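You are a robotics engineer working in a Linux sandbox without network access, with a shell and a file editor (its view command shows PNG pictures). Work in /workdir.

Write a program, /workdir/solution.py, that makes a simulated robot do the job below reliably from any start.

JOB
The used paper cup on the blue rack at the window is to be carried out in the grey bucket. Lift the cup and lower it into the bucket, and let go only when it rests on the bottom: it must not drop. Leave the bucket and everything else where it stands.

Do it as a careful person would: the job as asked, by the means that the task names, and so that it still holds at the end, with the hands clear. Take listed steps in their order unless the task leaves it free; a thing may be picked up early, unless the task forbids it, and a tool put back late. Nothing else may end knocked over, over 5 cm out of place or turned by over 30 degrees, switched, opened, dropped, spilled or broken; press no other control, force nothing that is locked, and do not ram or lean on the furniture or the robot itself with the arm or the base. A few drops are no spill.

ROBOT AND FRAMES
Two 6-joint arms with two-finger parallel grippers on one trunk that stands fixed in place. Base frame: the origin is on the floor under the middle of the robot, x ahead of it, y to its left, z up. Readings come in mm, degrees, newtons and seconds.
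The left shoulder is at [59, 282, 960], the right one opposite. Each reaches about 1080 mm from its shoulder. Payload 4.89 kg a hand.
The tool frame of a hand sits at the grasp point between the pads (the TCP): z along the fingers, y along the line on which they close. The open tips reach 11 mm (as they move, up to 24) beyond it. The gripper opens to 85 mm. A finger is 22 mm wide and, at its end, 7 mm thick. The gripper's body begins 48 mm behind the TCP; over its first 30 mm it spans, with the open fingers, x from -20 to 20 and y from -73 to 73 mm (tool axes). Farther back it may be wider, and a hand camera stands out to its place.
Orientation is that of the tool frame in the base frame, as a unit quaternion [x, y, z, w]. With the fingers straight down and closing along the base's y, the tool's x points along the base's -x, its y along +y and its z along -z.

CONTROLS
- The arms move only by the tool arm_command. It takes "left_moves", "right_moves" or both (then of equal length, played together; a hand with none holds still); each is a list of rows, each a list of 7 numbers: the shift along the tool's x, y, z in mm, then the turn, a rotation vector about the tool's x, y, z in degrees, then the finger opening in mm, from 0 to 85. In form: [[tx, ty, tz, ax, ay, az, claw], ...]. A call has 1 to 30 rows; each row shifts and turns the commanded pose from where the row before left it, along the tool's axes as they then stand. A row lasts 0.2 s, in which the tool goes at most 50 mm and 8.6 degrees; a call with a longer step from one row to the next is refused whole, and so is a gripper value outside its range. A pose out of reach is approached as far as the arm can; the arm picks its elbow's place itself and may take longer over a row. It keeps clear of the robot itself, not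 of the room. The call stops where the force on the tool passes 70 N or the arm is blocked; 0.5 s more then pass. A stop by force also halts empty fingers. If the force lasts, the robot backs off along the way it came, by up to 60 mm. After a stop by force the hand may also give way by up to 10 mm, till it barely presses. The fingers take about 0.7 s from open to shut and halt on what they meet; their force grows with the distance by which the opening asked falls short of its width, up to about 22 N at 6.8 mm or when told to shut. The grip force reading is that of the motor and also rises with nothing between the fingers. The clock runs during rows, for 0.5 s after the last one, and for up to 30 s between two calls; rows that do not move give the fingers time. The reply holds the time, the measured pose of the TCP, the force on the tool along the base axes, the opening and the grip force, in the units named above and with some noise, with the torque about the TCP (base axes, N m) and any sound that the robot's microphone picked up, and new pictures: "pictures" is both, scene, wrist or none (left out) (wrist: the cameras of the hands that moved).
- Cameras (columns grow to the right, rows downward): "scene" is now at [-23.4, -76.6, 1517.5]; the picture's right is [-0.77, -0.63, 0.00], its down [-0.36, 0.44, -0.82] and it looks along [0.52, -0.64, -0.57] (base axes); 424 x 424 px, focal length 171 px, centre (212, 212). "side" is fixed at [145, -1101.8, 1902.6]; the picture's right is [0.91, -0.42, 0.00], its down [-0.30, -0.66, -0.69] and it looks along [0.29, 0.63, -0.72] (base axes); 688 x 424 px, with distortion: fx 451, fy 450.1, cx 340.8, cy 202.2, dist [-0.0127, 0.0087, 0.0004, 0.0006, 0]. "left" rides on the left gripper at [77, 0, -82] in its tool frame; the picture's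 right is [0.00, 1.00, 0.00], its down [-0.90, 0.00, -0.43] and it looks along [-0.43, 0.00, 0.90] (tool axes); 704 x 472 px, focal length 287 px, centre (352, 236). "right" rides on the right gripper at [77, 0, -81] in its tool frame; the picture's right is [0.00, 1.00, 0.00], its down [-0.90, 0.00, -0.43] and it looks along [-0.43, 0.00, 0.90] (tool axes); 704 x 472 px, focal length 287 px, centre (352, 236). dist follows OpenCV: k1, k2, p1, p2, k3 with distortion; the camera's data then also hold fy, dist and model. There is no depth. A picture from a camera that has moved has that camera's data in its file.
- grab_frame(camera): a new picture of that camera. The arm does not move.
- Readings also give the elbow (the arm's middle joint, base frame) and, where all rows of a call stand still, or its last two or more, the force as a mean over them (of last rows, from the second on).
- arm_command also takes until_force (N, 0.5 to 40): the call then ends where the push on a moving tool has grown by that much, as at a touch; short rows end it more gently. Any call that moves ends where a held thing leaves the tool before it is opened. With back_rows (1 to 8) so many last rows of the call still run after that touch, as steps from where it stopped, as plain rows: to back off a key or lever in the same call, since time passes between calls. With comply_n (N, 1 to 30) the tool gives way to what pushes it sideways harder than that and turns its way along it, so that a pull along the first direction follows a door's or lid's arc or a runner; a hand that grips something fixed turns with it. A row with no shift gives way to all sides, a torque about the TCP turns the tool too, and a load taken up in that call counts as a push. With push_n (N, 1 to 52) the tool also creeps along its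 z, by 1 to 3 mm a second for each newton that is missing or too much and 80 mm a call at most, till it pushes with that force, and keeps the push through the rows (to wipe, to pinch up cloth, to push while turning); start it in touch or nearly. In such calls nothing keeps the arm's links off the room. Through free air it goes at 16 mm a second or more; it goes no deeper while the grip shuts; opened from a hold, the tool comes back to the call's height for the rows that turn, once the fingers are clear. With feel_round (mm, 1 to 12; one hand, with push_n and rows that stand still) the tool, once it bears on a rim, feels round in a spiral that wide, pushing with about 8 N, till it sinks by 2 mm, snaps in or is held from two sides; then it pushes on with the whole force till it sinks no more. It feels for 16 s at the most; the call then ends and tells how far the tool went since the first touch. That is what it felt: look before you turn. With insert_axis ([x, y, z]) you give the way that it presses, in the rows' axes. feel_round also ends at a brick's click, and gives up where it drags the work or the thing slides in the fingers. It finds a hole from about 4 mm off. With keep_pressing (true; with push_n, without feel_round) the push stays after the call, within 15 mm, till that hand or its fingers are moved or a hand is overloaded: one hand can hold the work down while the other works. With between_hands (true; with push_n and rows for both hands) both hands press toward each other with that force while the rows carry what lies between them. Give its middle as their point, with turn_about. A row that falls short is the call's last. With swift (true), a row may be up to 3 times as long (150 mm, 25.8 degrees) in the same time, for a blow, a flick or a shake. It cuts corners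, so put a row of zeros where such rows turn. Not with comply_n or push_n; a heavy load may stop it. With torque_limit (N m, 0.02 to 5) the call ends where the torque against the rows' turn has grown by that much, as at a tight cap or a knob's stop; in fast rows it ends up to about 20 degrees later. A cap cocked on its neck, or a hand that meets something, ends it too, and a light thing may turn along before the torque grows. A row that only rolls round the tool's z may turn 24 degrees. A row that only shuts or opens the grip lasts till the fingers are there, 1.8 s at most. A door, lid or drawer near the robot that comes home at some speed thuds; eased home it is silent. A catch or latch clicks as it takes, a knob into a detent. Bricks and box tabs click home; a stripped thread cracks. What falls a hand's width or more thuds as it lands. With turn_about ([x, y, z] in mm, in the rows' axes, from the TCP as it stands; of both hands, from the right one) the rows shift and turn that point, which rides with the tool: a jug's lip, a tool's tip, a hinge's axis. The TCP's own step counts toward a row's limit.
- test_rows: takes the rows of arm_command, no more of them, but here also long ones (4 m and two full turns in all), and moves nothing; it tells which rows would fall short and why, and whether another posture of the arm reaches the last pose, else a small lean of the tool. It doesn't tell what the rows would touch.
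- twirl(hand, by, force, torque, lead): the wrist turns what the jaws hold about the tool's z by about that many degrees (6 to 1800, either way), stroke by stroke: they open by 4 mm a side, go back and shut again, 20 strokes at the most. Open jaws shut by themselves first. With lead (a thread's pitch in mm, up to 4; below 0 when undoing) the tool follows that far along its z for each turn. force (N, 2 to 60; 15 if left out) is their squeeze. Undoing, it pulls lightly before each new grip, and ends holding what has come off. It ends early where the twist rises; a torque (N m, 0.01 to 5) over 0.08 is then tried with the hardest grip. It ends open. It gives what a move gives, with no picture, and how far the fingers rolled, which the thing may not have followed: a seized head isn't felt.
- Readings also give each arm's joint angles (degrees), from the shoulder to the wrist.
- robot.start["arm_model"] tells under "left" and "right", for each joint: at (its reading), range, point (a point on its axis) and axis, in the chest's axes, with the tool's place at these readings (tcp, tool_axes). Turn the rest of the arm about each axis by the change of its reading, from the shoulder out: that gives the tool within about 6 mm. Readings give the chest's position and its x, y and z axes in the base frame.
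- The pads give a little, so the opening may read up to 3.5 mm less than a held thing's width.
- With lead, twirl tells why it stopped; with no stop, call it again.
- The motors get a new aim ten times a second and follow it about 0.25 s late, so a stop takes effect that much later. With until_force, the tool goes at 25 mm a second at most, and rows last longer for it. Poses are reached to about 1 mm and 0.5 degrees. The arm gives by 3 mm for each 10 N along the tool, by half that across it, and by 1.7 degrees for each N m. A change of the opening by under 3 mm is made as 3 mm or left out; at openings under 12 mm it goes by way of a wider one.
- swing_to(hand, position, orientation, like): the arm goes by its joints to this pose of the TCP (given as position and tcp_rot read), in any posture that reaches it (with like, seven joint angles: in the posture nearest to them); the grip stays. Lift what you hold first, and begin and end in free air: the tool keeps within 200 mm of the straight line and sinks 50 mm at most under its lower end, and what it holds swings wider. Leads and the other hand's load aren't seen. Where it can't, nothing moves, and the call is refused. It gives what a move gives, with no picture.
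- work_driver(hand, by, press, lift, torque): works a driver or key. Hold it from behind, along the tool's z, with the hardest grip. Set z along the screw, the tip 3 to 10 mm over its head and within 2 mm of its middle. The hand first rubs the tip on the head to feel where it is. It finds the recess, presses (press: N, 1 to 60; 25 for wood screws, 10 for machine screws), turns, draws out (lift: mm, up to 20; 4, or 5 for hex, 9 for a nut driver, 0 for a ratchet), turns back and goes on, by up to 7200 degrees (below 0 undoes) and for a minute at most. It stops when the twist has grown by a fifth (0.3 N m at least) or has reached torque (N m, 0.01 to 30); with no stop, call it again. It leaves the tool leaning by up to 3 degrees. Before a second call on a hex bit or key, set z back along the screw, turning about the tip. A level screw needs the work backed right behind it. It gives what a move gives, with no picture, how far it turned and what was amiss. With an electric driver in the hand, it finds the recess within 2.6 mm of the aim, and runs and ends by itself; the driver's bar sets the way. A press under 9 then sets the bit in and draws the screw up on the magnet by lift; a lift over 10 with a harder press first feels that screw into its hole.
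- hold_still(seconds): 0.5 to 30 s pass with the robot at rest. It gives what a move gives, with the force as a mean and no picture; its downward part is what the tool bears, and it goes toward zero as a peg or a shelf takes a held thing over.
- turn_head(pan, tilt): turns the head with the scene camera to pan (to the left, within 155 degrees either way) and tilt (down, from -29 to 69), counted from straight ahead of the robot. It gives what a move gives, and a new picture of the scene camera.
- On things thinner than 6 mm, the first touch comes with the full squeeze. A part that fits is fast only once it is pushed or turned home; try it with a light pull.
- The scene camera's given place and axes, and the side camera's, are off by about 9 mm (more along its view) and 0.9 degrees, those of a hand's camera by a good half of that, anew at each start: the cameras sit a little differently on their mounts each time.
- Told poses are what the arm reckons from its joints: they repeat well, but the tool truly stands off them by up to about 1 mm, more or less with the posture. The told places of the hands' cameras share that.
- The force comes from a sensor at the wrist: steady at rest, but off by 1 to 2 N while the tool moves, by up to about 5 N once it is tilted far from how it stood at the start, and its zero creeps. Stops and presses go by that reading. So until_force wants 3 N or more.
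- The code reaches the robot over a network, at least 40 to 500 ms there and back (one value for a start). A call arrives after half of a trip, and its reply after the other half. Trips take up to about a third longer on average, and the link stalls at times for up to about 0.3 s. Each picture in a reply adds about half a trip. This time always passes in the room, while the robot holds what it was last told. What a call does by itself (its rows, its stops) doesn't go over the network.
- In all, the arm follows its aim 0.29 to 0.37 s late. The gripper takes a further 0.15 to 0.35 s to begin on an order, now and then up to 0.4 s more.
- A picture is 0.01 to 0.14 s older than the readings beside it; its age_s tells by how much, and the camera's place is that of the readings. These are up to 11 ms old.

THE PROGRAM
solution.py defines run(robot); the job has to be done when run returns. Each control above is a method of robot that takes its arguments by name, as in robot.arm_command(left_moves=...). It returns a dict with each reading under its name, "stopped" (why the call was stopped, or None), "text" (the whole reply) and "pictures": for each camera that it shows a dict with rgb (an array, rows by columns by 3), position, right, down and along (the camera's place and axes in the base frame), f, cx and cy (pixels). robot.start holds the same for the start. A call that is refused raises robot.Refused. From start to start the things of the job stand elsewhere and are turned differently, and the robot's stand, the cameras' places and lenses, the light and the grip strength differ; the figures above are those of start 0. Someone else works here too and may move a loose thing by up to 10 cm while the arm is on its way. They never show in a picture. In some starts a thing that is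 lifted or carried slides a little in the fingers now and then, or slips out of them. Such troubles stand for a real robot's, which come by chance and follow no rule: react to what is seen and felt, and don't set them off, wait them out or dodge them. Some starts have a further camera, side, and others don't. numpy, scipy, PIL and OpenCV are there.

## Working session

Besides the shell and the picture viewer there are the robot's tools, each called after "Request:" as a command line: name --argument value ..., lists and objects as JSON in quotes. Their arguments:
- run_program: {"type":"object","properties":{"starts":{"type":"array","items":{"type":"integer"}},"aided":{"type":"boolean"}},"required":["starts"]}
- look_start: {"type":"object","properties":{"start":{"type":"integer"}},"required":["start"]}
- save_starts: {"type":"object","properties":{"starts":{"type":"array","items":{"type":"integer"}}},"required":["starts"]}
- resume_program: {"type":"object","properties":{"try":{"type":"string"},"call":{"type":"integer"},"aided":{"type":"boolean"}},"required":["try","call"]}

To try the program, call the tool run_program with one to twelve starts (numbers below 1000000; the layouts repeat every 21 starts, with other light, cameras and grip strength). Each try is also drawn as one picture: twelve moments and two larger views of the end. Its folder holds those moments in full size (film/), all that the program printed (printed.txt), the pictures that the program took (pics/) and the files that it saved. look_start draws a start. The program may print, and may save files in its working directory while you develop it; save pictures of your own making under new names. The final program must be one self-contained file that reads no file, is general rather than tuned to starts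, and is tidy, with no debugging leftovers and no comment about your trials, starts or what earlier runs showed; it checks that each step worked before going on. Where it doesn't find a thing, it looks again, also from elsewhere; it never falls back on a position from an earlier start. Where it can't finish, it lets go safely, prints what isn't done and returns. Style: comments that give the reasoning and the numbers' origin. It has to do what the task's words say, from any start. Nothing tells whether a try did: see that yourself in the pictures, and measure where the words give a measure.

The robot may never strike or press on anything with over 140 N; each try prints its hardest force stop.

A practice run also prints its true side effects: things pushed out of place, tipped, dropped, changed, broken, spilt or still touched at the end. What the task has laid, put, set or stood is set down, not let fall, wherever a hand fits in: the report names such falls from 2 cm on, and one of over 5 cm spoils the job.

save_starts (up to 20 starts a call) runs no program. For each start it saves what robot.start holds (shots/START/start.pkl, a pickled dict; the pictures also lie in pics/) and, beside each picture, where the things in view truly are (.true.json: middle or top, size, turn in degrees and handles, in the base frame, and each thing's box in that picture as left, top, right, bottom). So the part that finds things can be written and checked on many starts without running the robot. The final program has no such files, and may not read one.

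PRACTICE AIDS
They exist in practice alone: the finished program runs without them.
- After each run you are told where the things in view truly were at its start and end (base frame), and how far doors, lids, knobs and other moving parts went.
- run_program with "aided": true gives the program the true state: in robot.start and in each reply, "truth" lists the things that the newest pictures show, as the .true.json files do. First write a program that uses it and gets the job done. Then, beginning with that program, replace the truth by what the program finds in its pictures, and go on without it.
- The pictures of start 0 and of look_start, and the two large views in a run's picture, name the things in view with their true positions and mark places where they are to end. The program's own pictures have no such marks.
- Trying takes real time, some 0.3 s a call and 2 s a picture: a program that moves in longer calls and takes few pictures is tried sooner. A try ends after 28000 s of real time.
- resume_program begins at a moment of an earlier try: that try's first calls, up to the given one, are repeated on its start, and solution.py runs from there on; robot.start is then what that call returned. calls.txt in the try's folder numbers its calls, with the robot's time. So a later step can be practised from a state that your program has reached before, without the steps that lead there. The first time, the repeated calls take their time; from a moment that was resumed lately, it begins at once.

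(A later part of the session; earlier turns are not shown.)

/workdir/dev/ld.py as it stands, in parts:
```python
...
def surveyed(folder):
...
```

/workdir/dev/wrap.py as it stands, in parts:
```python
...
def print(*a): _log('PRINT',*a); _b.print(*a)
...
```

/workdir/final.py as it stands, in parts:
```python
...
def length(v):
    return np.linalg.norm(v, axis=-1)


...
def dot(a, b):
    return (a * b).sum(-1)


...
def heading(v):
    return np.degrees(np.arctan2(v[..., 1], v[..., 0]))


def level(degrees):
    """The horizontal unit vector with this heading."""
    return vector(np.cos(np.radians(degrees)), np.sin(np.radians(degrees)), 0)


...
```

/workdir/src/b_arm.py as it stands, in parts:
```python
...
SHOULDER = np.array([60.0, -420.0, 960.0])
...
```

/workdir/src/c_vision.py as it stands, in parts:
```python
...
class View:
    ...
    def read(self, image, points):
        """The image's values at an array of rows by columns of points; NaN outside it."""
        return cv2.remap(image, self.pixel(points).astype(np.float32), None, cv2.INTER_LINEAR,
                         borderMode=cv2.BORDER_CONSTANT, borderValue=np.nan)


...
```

```bash
cd /workdir && for d in 003_start1 004_start5 007_start0 008_start0; do echo == $d; cut -c1-200 runs/$d/printed.txt | head -50; done; ls runs/011_start0; sed -n 1,200p runs/008_start0/solution.py | tail -60
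```

```text
== 003_start1
[{'name': 'paper cup', 'centre': [593.0, -9.0, 1036.0], 'size': [85.0, 83.0, 132.0], 'yaw': 176.0, 'tilt': 0, 'foot_top_z': [970.0, 1102.0]}, {'name': 'bucket', 'centre': [691.0, -230.0, 1102.0], 'siz
3.0 left [330.2, 420.3, 1420.2] F [0.8, 1.2, 0.9] T [-0.17, 0.1, -0.01] w 85.1 0.1 stop None
    err [0.2 0.3 0.2] 0.36
5.8 right [552.6, -9.2, 1299.8] F [-0.1, -0.2, -0.4] T [0.05, -0.04, -0.01] w 85.1 0.0 stop None
    err [-0.4 -0.2 -0.2] 0.16
    a [('paper cup', [593.0, -9.0, 1036.0], 176.0, 0), ('bucket', [691.0, -230.0, 1102.0], -171.0, 0)]
8.2 right [632.8, -8.3, 1200.0] F [-0.1, 0.1, -0.1] T [-0.01, -0.01, -0.01] w 85.1 0.1 stop None
    err [-0.2  0.7  0. ] 0.0
    b [('paper cup', [593.0, -9.0, 1036.0], 176.0, 0), ('bucket', [691.0, -230.0, 1102.0], -171.0, 0)]
10.6 right [483.4, -9.6, 1129.5] F [0.1, 1.2, -1.4] T [-0.08, -0.11, -0.04] w 85.1 0.1 stop None
    err [ 0.4 -0.6 -0.5] 0.17
    c [('paper cup', [593.0, -9.0, 1036.0], 176.0, 0), ('bucket', [691.0, -230.0, 1102.0], -171.0, 0)]
14.2 left [523.7, 221.8, 1199.5] F [0.1, 0.9, -1.2] T [-0.2, -0.07, -0.04] w 85.1 0.0 stop None
    err [ 0.7  0.8 -0.5] 0.55
    d [('paper cup', [593.0, -9.0, 1036.0], 176.0, 0), ('bucket', [691.0, -230.0, 1102.0], -171.0, 0)]
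16.3 right [483.4, -9.6, 1129.5] F [-0.1, 1.1, -1.5] T [-0.08, -0.15, -0.04] w 40.0 0.0 stop None
18.3 right [592.9, 30.0, 1160.5] F [0.3, 0.0, -0.4] T [-0.01, 0.03, 0.0] w 40.0 0.0 stop None
    err [-0.1  1.   0.5] 0.2
    e [('paper cup', [593.0, -9.0, 1036.0], 176.0, 0), ('bucket', [691.0, -230.0, 1102.0], -171.0, 0)]
22.5 right [592.6, 28.0, 1090.0] F [0.3, 0.6, -0.1] T [-0.09, 0.02, 0.0] w 40.0 0.1 stop None
    err [-0.4 -1.   0. ] 0.16
clock: 22.5
left_position: [523.9, 222.1, 1199.5]
left_tcp_rot: [0.469, 0.815, -0.167, 0.295]
left_ft_force: [0.1, 1.0, -1.0]
left_ft_torque: [-0.19, -0.06, -0.06]
left_gripper_width: 85.1
left_gripper_force: 0.0
left_joint angles: [-10.5, -16.6, 0.0, 107.9, 107.3, 53.1, -64.9]
left_elbow: [-57.9, 391.0, 1366.9]
right_position: [592.6, 28.0, 1090.0]
right_tcp_rot: [0.0, 1.0, 0.001, 0.001]
right_ft_force: [0.3, 0.6, -0.1]
right_ft_torque: [-0.09, 0.02, 0.0]
right_gripper_width: 40.0
right_gripper_force: 0.1
right_joint angles: [29.0, 26.6, 0.0, 64.6, 91.3, 90.0, 28.9]
right_elbow: [223.0, -322.0, 1339.9]
right joints allow a turn about the tool's z of: [140.0, -200.0]
chest position: [-0.0, 0.1, 960.0]
chest axes: [[1.0, 0.0, 0.0], [0.0, 1.0, 0.0], [0.0, 0.0, 1.0]]
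head pan, tilt: [-16.1, 32.5]
    f [('paper cup', [593.0, -9.0, 1036.0], 176.0, 0), ('bucket', [691.0, -230.0, 1102.0], -171.0, 0)]
    f [('paper cup', [593.0, -9.0, 1036.0], 176.0, 0), ('bucket', [691.0, -230.0, 1102.0], -171.0, 0)]
25.4 right [592.4, 27.4, 1094.1] F [-0.5, -0.1, 8.7] T [-0.59, 0.05, -0.03] w 5.9 41.7 stop None
    g [('paper cup', [593.0, -4.0, 1038.0], 176.0, 6), ('bucket', [691.0, -230.0, 1102.0], -171.0, 0)]
    g [('paper cup', [593.0, -4.0, 1038.0], 176.0, 6), ('bucket', [691.0, -230.0, 1102.0], -171.0, 0)]
27.6 right [594.1, 28.9, 1145.3] F [0.0, 0.3, -0.5] T [-0.04, 0.0, -0.02] w 5.9 41.8 stop None
    err [ 1.1 -0.1 -4.7] 0.95
    h [('paper cup', [594.0, 0.0, 1088.0], 176.0, 8), ('bucket', [691.0, -230.0, 1102.0], -171.0, 0)]
== 004_start5
2.8 left [329.5, 419.8, 1419.4] F [-0.7, -0.3, 0.0] T [0.05, -0.11, 0.0] w 85.2 0.1 stop None
    err [-0.5 -0.2 -0.6] 0.36
4.8 right [479.7, -99.8, 1300.4] F [0.0, 0.3, 0.0] T [-0.05, -0.02, 0.02] w 85.2 0.0 stop None
    err [-0.3  0.2  0.4] 0.16
8.7 left [479.4, 299.1, 1400.2] F [-1.9, -2.6, -0.7] T [-0.08, 0.01, 0.28] w 85.2 0.1 stop None
    err [-0.6 -0.9  0.2] 0.16
    side open [('paper cup', [595.0, -6.0, 1036.0], -16.0, 0), ('bucket', [640.0, -224.0, 1102.0], 2.0, 0)]
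12.3 right [480.0, -99.7, 1300.2] F [-0.2, -0.1, -0.1] T [0.02, -0.01, -0.01] w 85.2 0.1 stop None
    err [0.  0.3 0.2] 0.18
    back open [('paper cup', [595.0, -6.0, 1036.0], -16.0, 0), ('bucket', [640.0, -224.0, 1102.0], 2.0, 0)]
14.9 right [480.1, -99.7, 1300.2] F [-0.3, -0.2, 0.0] T [0.04, -0.03, -0.02] w 0.0 32.7 stop None
    back shut [('paper cup', [595.0, -6.0, 1036.0], -16.0, 0), ('bucket', [640.0, -224.0, 1102.0], 2.0, 0)]
18.5 right [480.1, -99.7, 1300.1] F [-0.5, -0.2, -0.4] T [0.02, -0.08, 0.0] w 0.0 33.1 stop None
    err [0.1 0.3 0.1] 0.11
    side shut [('paper cup', [595.0, -6.0, 1036.0], -16.0, 0), ('bucket', [640.0, -224.0, 1102.0], 2.0, 0)]
20.5 right [480.2, -99.7, 1300.1] F [-0.2, 0.1, -0.4] T [-0.01, -0.03, -0.01] w 40.0 0.0 stop None
23.9 right [480.4, -99.7, 1300.0] F [0.0, -0.2, -0.1] T [0.03, 0.01, -0.01] w 40.0 0.1 stop None
    err [0.4 0.3 0. ] 0.18
    front 40 [('paper cup', [595.0, -6.0, 1036.0], -16.0, 0), ('bucket', [640.0, -224.0, 1102.0], 2.0, 0)]
28.1 left [330.4, 420.3, 1420.2] F [0.0, -0.2, 0.9] T [0.06, 0.01, 0.0] w 85.2 0.2 stop None
    err [0.4 0.3 0.2] 0.38
31.5 right [479.9, -100.3, 1329.5] F [0.2, -0.4, -0.6] T [0.04, 0.03, 0.0] w 40.0 0.1 stop None
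    err [-0.1 -0.3 -0.5] 0.34
33.3 right [579.1, -223.6, 1400.6] F [-0.1, 0.0, 0.3] T [-0.01, 0.01, -0.02] w 40.0 0.1 stop None
    err [-0.9  0.4  0.6] 0.21
    l [('paper cup', [595.0, -6.0, 1036.0], -16.0, 0), ('bucket', [640.0, -224.0, 1102.0], 2.0, 0)]
36.1 right [381.2, -222.5, 1149.4] F [-0.8, 0.8, 0.5] T [-0.08, -0.01, -0.1] w 40.0 0.0 stop None
    err [ 1.2  1.5 -0.6] 0.52
    l [('paper cup', [595.0, -6.0, 1036.0], -16.0, 0), ('bucket', [640.0, -224.0, 1102.0], 2.0, 0)]
38.1 right [379.8, -223.3, 1329.7] F [-0.3, -0.1, 0.2] T [-0.01, -0.02, -0.01] w 40.0 0.0 stop None
    err [-0.2  0.7 -0.3] 0.37
40.5 right [660.5, -223.9, 1299.9] F [0.2, 0.1, -0.4] T [-0.03, 0.0, -0.01] w 40.0 0.1 stop None
    err [ 0.5  0.1 -0.1] 0.21
    l [('paper cup', [595.0, -6.0, 1036.0], -16.0, 0), ('bucket', [640.0, -224.0, 1102.0], 2.0, 0)]
42.3 right [660.5, -224.1, 1299.6] F [0.0, 0.0, -0.2] T [-0.01, 0.02, -0.02] w 0.0 32.9 stop None
51.1 right [664.3, -223.2, 1100.3] F [0.4, -0.1, -0.1] T [0.03, 0.06, 0.0] w 0.0 32.9 stop None
    err [-0.7  0.8  0.3] 0.36
    l [('paper cup', [595.0, -6.0, 1036.0], -16.0, 0), ('bucket', [640.0, -224.0, 1102.0], 2.0, 0)]
55.8 right [667.7, -225.0, 1054.7] F [-0.1, -0.2, -0.3] T [0.04, -0.01, -0.01] w 0.0 32.8 stop stopped in row 3 (right hand): the arm was blocked (forearm on something outside); the commanded pose is 
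    err [ 2.7 -1.  94.7] 1.24
    l [('paper cup', [595.0, -6.0, 1036.0], -16.0, 0), ('bucket', [642.0, -223.0, 1102.0], 1.0, 0)]
    l [('paper cup', [595.0, -6.0, 1036.0], -16.0, 0), ('bucket', [642.0, -223.0, 1102.0], 1.0, 0)]
57.4 right [664.4, -223.8, 1100.1] F [0.2, -0.3, -0.6] T [0.02, 0.03, -0.01] w 0.0 32.9 stop None
    err [-0.6  0.2  0.1] 0.26
58.8 right [665.1, -224.0, 1100.1] F [0.1, -0.4, 0.2] T [0.07, 0.01, 0.0] w 0.0 33.6 stop None
    err [0.1 0.  0.1] 0.23
59.8 right [650.6, -224.7, 1099.6] F [0.3, -0.1, -0.1] T [0.05, 0.04, 0.01] w 0.0 33.3 stop None
    err [ 0.6 -0.7 -0.4] 0.23
65.3 right [651.9, -225.1, 1033.5] F [-0.2, -0.3, -0.2] T [0.04, -0.03, 0.01] w 0.0 33.5 stop stopped in row 3 (right hand): the arm was blocked (forearm on something outside); the commanded pose is n
    err [ 1.9 -1.1 73.5] 1.6
== 007_start0
== 008_start0
calls.txt
film
film.png
log.txt
printed.txt
solution.py
    return 817-np.hypot((w1-BASE)@e,(w1-BASE)[2]),e,n
def lean(p,R,piv):
    n=kin(p,R)[2]
    for a in range(0,60):
        Q=rot(n,-a); P=piv+Q@(p-piv)
        if kin(P,Q@R)[0]>14: break
    return P,Q@R
def follow(b,h,poses,**k):
    p0,R0=b.pose(h); rows=[]
    for p,R in poses:
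        rv=Rot.from_matrix(R0.T@R).as_rotvec()
        n=int(max(1,np.ceil(np.linalg.norm(p-p0)/40),np.ceil(np.degrees(np.linalg.norm(rv))/7)))
        for i in range(n):
            Ri=R0@Rot.from_rotvec(rv*i/n).as_matrix()
            rows.append([*map(float,Ri.T@(p-p0)/n),*map(float,np.degrees(rv)/n),b.op[h]])
        p0,R0=p,R
    b.cmd(h,rows,**k)
def line(a,c,step=30):
    n=int(np.ceil(np.linalg.norm(c-a)/step)); return [a+(c-a)*(i+1)/n for i in range(n)]
def pinch(c):
    e=kin(c,down(0))[1]
    z=unit(-UP+np.tan(np.radians(7))*e)
    R=frame(z,np.cross(UP,e))
    return c+UP*58-e*38.5,R
def rel(b):
    r=b.snap('right','')
    try: t=thing(r,'paper cup')
    except IndexError: print('cup not seen'); return
    p,R=b.pose('right'); print('      in hand',np.round(R.T@(t['centre']-p),1),'tilt',t['tilt'])
def run(robot):
    b=B(robot); H='right'
    t=thing(robot.start,'paper cup'); c=np.array(t['centre']); k=np.array(thing(robot.start,'bucket')['centre'])
    b.go('left',[450,450,1426],down(0))
    b.go('left',[250,600,1420],down(30))
    a=np.array([np.cos(np.radians(-69)),np.sin(np.radians(-69)),0])
    R=frame(-UP,-a)
    g=c-a*44; g[2]=1003
    b.op[H]=76
    b.go(H,g+UP*290,R); b.go(H,g+UP*130,R); b.snap(H,'hover')
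    if b.go(H,g,R,until_force=4) or b.last['stopped']: return b.save()
    rel(b)
    for w in(67,64,61,58):
        b.grip(H,w); rel(b)
    b.go(H,g+UP*60,R); rel(b)
    R2=frame(-UP,[0,-1,0.])
    R2=frame(-UP,[-1,0,0.])
    b.go(H,g+UP*300,R); rel(b)
    b.go(H,g+UP*300,R2); rel(b)
    b.go(H,g+UP*330,down(0,-40)); rel(b)
    b.go(H,g+UP*330,down(0,40)); rel(b)
    b.go(H,g+UP*300,R); rel(b)
    g2=g+[-70,-20,0]
    b.go(H,g2+UP*200,R); 
    b.go(H,g2+UP*20,R); rel(b)
    b.go(H,g2-UP*15,R,step=3,until_force=3); rel(b)
    for w in(54,50,0):
        b.grip(H,w); rel(b)
    b.grip(H,80); rel(b)
    b.go(H,g2+UP*150,R); rel(b)
    b.save()
```

```bash
cd /workdir && cat > /tmp/t7.py <<'E'
exec(open('/workdir/dev/ld.py').read())
ims=[]
for s,ks in ((21,(29,)),(0,(59,61,64))):
    start,calls=pickle.load(open(f'/workdir/runs/012_start{s}/rec.pkl','rb'))
    for k in ks: ims.append(calls[k-1][2]['pictures']['right']['rgb'][...,::-1])
cv2.imwrite('/tmp/m.png',np.vstack([np.hstack(ims[:2]),np.hstack(ims[2:])]))
E
python3 /tmp/t7.py
```

```text
(no output)
```

View /tmp/m.png

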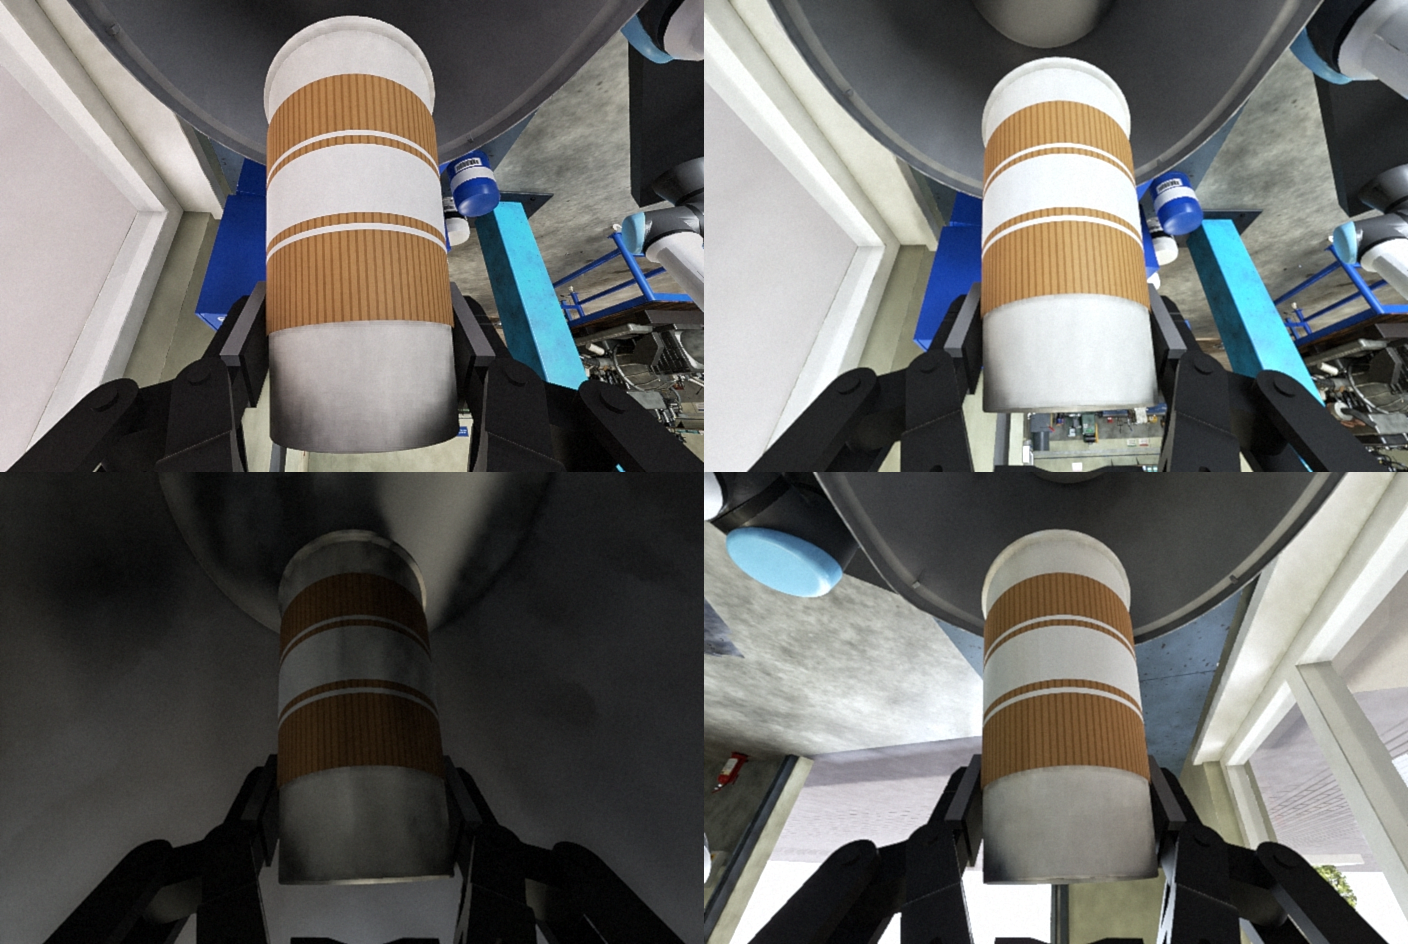

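```bash
cd /workdir && cut -c1-170 runs/008_start0/log.txt | grep -v "err \[" | head -70; echo; cut -c1-170 runs/007_start0/log.txt | grep -v "err \[" | tail -42
```

```text
2.2 left [450.7, 449.5, 1425.7] F [-0.4, -0.7, 0.4] T [0.09, -0.04, 0.02] w 85.3 0.0 stop None
4.4 left [249.2, 599.8, 1420.7] F [-0.5, -0.2, 0.2] T [0.02, -0.05, -0.02] w 85.3 0.0 stop None
7.2 right [431.7, -374.6, 1293.2] F [0.0, 0.4, 0.5] T [-0.08, -0.01, -0.01] w 76.5 0.0 stop None
9.1 right [432.6, -374.5, 1132.8] F [-0.1, 0.1, 0.4] T [-0.01, -0.02, 0.01] w 76.5 0.0 stop None
    hover [('paper cup', [448.0, -416.0, 1005.0], 21.0, 84), ('bucket', [441.0, -686.0, 1102.0], 61.0, 0)]
15.3 right [433.1, -375.0, 1003.9] F [0.0, 0.6, 1.3] T [-0.07, -0.01, -0.01] w 76.5 0.1 stop None
     [('paper cup', [448.0, -416.0, 1005.0], 21.0, 84), ('bucket', [441.0, -686.0, 1102.0], 61.0, 0)]
      in hand [-43.6  -0.9  -1.2] tilt 84
16.9 right [433.1, -375.0, 1004.0] F [0.1, 0.4, 1.1] T [-0.06, 0.0, -0.01] w 67.3 0.1 stop None
     [('paper cup', [448.0, -416.0, 1005.0], 21.0, 84), ('bucket', [441.0, -686.0, 1102.0], 61.0, 0)]
      in hand [-43.6  -0.9  -1.1] tilt 84
18.9 right [433.1, -375.0, 1004.0] F [0.1, 0.7, 1.2] T [-0.09, -0.01, 0.0] w 63.9 0.1 stop None
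     [('paper cup', [449.0, -416.0, 1005.0], 21.0, 84), ('bucket', [441.0, -686.0, 1102.0], 61.0, 0)]
      in hand [-44.    0.1  -1.1] tilt 84
20.8 right [433.1, -375.0, 1004.1] F [-0.1, 0.5, 1.3] T [-0.09, -0.04, -0.01] w 61.5 1.0 stop None
     [('paper cup', [449.0, -416.0, 1005.0], 21.0, 84), ('bucket', [441.0, -686.0, 1102.0], 61.0, 0)]
      in hand [-44.    0.1  -1. ] tilt 84
23.3 right [433.0, -375.1, 1003.5] F [0.3, 0.4, 1.3] T [-0.05, 0.03, -0.02] w 68.0 0.0 stop stopped in row 1 (right hand): the held thing left the tool; the commanded pos
     [('paper cup', [449.0, -417.0, 1005.0], 22.0, 84), ('bucket', [441.0, -686.0, 1102.0], 61.0, 0)]
      in hand [-44.8   0.1  -1.6] tilt 84
24.8 right [431.4, -374.9, 1063.0] F [0.5, -0.5, 0.2] T [0.09, 0.09, -0.03] w 58.8 1.7 stop None
     [('paper cup', [448.0, -417.0, 1064.0], 22.0, 84), ('bucket', [441.0, -686.0, 1102.0], 61.0, 0)]
      in hand [-45.3   0.6  -1. ] tilt 84
27.2 right [432.5, -374.7, 1303.4] F [0.5, 0.7, -0.3] T [-0.11, 0.09, -0.01] w 58.8 1.5 stop None
     [('paper cup', [450.0, -417.0, 1304.0], 22.0, 84), ('bucket', [441.0, -686.0, 1102.0], 61.0, 0)]
      in hand [-45.8   0.9  -0.7] tilt 84
30.2 right [433.0, -374.6, 1303.1] F [0.5, 0.6, -0.3] T [-0.1, 0.09, -0.01] w 58.8 1.5 stop None
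     [('paper cup', [479.0, -374.0, 1304.0], 91.0, 85), ('bucket', [441.0, -686.0, 1102.0], 61.0, 0)]
      in hand [-46.    0.7  -1.2] tilt 85
32.5 right [432.9, -375.2, 1333.0] F [-0.1, -1.0, 0.7] T [0.12, -0.05, -0.11] w 58.8 1.7 stop None
     [('paper cup', [469.0, -375.0, 1305.0], 90.0, 124), ('bucket', [441.0, -686.0, 1102.0], 61.0, 0)]
      in hand [-45.7   0.3  -1.3] tilt 124
35.9 right [431.6, -375.9, 1333.2] F [-0.8, 1.5, -0.7] T [-0.15, -0.15, -0.15] w 58.8 1.3 stop None
     [('paper cup', [466.0, -375.0, 1363.0], 91.0, 45), ('bucket', [441.0, -686.0, 1102.0], 61.0, 0)]
      in hand [-45.5   1.   -0.9] tilt 45
39.3 right [432.3, -375.2, 1302.7] F [0.2, -0.2, 0.1] T [0.05, 0.03, -0.01] w 58.8 2.1 stop None
     [('paper cup', [449.0, -417.0, 1304.0], 22.0, 84), ('bucket', [441.0, -686.0, 1102.0], 61.0, 0)]
      in hand [-45.    0.8  -1. ] tilt 84
41.1 right [361.9, -393.9, 1202.9] F [0.7, 0.4, 1.1] T [-0.03, 0.12, 0.01] w 58.8 1.3 stop None
43.0 right [362.6, -394.8, 1023.3] F [0.2, 0.5, 0.1] T [-0.05, 0.02, 0.0] w 58.8 1.4 stop None
     [('paper cup', [379.0, -437.0, 1024.0], 22.0, 85), ('bucket', [441.0, -686.0, 1102.0], 61.0, 0)]
      in hand [-45.3   0.2  -0.9] tilt 85
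45.7 right [362.7, -395.2, 1002.4] F [0.0, 0.5, -0.5] T [-0.05, -0.02, 0.0] w 58.8 1.5 stop stopped in row 9 (right hand): the force on the tool changed by as much as was
     [('paper cup', [379.0, -437.0, 1007.0], 22.0, 84), ('bucket', [441.0, -686.0, 1102.0], 61.0, 0)]
      in hand [-44.9   0.2  -4.5] tilt 84
47.8 right [362.6, -395.1, 1002.5] F [-0.1, 0.4, 0.0] T [-0.03, -0.03, 0.0] w 56.1 3.7 stop None
     [('paper cup', [379.0, -437.0, 1006.0], 22.0, 84), ('bucket', [441.0, -686.0, 1102.0], 61.0, 0)]
      in hand [-45.    0.3  -3.4] tilt 84
50.1 right [362.6, -395.1, 1002.4] F [0.1, 0.8, 0.0] T [-0.09, 0.01, -0.01] w 53.0 6.5 stop None
     [('paper cup', [379.0, -437.0, 1005.0], 22.0, 84), ('bucket', [441.0, -686.0, 1102.0], 61.0, 0)]
      in hand [-45.    0.3  -2.5] tilt 84
51.8 right [362.5, -395.0, 1003.5] F [-0.3, 0.3, 1.6] T [-0.1, -0.04, -0.02] w 46.9 20.1 stop None
     [('paper cup', [379.0, -436.0, 1005.0], 22.0, 84), ('bucket', [441.0, -686.0, 1102.0], 61.0, 0)]
      in hand [-44.2   0.7  -1.4] tilt 84
53.6 right [362.7, -394.8, 1002.6] F [-0.1, 0.8, 0.5] T [-0.11, -0.01, -0.01] w 80.9 0.1 stop None
     [('paper cup', [380.0, -436.0, 1005.0], 22.0, 84), ('bucket', [441.0, -686.0, 1102.0], 61.0, 0)]
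      in hand [-44.7   1.1  -2.3] tilt 84
55.4 right [361.8, -395.1, 1153.1] F [0.2, 0.7, 0.2] T [-0.07, 0.03, 0.0] w 80.9 0.1 stop None
     [('paper cup', [380.0, -436.0, 1005.0], 22.0, 84), ('bucket', [441.0, -686.0, 1102.0], 61.0, 0)]
      in hand [-44.7   1.4 148.1] tilt 84

22.5 right [450.0, -416.2, 1103.8] F [4.0, 1.5, 8.1] T [0.02, -0.35, -0.04] w 74.1 4.7 stop None
     [('paper cup', [448.0, -416.0, 1005.0], 21.0, 84), ('bucket', [441.0, -686.0, 1102.0], 61.0, 0)]
      in hand [ 1.4 -3.5 98.7] tilt 84
24.1 right [450.4, -416.1, 1104.3] F [4.5, 0.8, 11.3] T [0.11, -0.4, -0.06] w 71.7 4.9 stop None
     [('paper cup', [448.0, -416.0, 1005.0], 21.0, 84), ('bucket', [441.0, -686.0, 1102.0], 61.0, 0)]
      in hand [ 1.6 -4.1 99.2] tilt 84
25.8 right [450.8, -416.4, 1105.2] F [3.3, 0.4, 11.9] T [0.22, -0.51, -0.01] w 69.4 5.2 stop None
     [('paper cup', [448.0, -416.0, 1005.0], 21.0, 84), ('bucket', [441.0, -686.0, 1102.0], 61.0, 0)]
      in hand [  1.6  -4.6 100.1] tilt 84
27.7 right [448.7, -415.7, 1079.6] F [5.8, 2.3, 32.6] T [0.47, -1.32, -0.01] w 78.5 10.2 stop None
     [('paper cup', [413.0, -427.0, 1005.0], 24.0, 84), ('bucket', [441.0, -686.0, 1102.0], 61.0, 0)]
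      in hand [  2.5 -40.2  73.1] tilt 84
29.9 right [457.4, -412.7, 1294.3] F [-0.1, -0.2, -0.3] T [0.02, -0.01, 0.0] w 66.0 0.1 stop None
     [('paper cup', [413.0, -427.0, 1005.0], 24.0, 84), ('bucket', [441.0, -686.0, 1102.0], 61.0, 0)]
      in hand [  0.9 -30.6 291.4] tilt 84
33.0 right [447.9, -415.9, 1310.9] F [0.5, 0.0, 0.1] T [0.01, 0.07, -0.01] w 66.0 0.0 stop None
     [('paper cup', [413.0, -427.0, 1005.0], 24.0, 84), ('bucket', [441.0, -686.0, 1102.0], 61.0, 0)]
      in hand [ 35.5 -11.7 305.8] tilt 84
35.6 right [448.6, -416.7, 1309.7] F [1.2, -1.0, 0.6] T [0.13, 0.05, -0.11] w 66.0 0.1 stop None
     [('paper cup', [413.0, -427.0, 1005.0], 24.0, 84), ('bucket', [441.0, -686.0, 1102.0], 61.0, 0)]
      in hand [-211.2   -9.1  222.6] tilt 84
39.2 right [447.8, -415.2, 1310.4] F [-1.0, 1.7, -0.2] T [-0.16, -0.16, -0.18] w 66.0 0.1 stop None
     [('paper cup', [413.0, -427.0, 1005.0], 24.0, 84), ('bucket', [441.0, -686.0, 1102.0], 61.0, 0)]
      in hand [223.4 -12.3 211. ] tilt 84
42.6 right [448.1, -416.5, 1309.7] F [-0.2, -0.1, 0.3] T [0.0, -0.03, -0.01] w 66.0 0.1 stop None
     [('paper cup', [413.0, -427.0, 1005.0], 24.0, 84), ('bucket', [441.0, -686.0, 1102.0], 61.0, 0)]
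      in hand [  1.4 -36.3 304.7] tilt 84
45.1 right [453.9, -417.6, 1075.9] F [1.2, 2.3, 3.8] T [-0.3, -0.01, -0.05] w 73.4 2.7 stop stopped in row 7 (right hand): the force on the tool passed its limit at 99 N 
     [('paper cup', [413.0, -427.0, 1005.0], 24.0, 84), ('bucket', [441.0, -686.0, 1102.0], 61.0, 0)]
      in hand [  6.5 -45.3  68.5] tilt 84
46.5 right [452.0, -417.8, 1077.5] F [-1.9, 1.0, 3.8] T [-0.15, -0.13, 0.0] w 71.7 0.8 stop stopped in row 3 (right hand): the force on the tool changed by as much as was
     [('paper cup', [413.0, -427.0, 1005.0], 24.0, 84), ('bucket', [441.0, -686.0, 1102.0], 61.0, 0)]
      in hand [  6.  -43.1  70.5] tilt 84
48.7 right [453.2, -417.4, 1076.2] F [0.2, 0.3, 0.7] T [-0.04, 0.03, -0.03] w 0.0 17.7 stop None
     [('paper cup', [413.0, -427.0, 1005.0], 24.0, 84), ('bucket', [441.0, -686.0, 1102.0], 61.0, 0)]
      in hand [  5.9 -43.7  69.5] tilt 84
50.7 right [453.3, -417.5, 1076.5] F [-1.4, -0.4, 0.5] T [0.02, 0.08, 0.01] w 84.3 0.0 stop None
     [('paper cup', [413.0, -427.0, 1005.0], 24.0, 84), ('bucket', [441.0, -686.0, 1102.0], 61.0, 0)]
      in hand [  6.1 -43.8  69.8] tilt 84
52.3 right [448.2, -415.5, 1159.9] F [0.3, 0.2, -0.5] T [-0.02, 0.06, -0.03] w 84.7 0.1 stop None
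     [('paper cup', [413.0, -427.0, 1005.0], 24.0, 84), ('bucket', [441.0, -686.0, 1102.0], 61.0, 0)]
      in hand [  2.5 -36.6 155. ] tilt 84
```

```bash
cd /workdir && cat > /tmp/t9.py <<'E'
exec(open('/workdir/dev/ld.py').read())
def front_edge(top):
    cells = np.unique(np.round(top / 5), axis=0) * 5 - SHOULDER[:2]
    cells = cells[length(cells) > 230]
    normals = level(np.arange(-90, 90, 0.5))
    depths = cells @ normals[:, :2].T
    edges = np.percentile(depths, 0.5, axis=0)
    n=(np.abs(depths - edges) < 8).sum(0)*(edges>0)
    best = np.argmax(n)
    return normals[best], edges[best], n[best], np.max(n[np.abs(np.arange(len(n))-best)>20])
for f in ('012_start0','012_start21','012_start42','010_start0','010_start1'):
    j,cup=surveyed('/workdir/runs/'+f)
    n,d,c,c2=front_edge(j.space.top)
    left=level(-62.7+90)
    print(f,heading(n),d,c,c2,'room',d-200*dot(left,n)-60)
E
python3 /tmp/t9.py
```

```text
012_start0 -45.0 120.20815280171306 275 41 room -0.598459383385034
012_start21 -45.0 120.20815280171311 165 71 room -0.5984593833849772
012_start42 -45.0 123.7436867076458 176 69 room 2.9370745225477037
010_start0 -45.0 120.04905377594608 235 59 room -0.7575584091520113
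010_start1 -0.5 445.2721222519399 299 106 room 208.35592720892305
```

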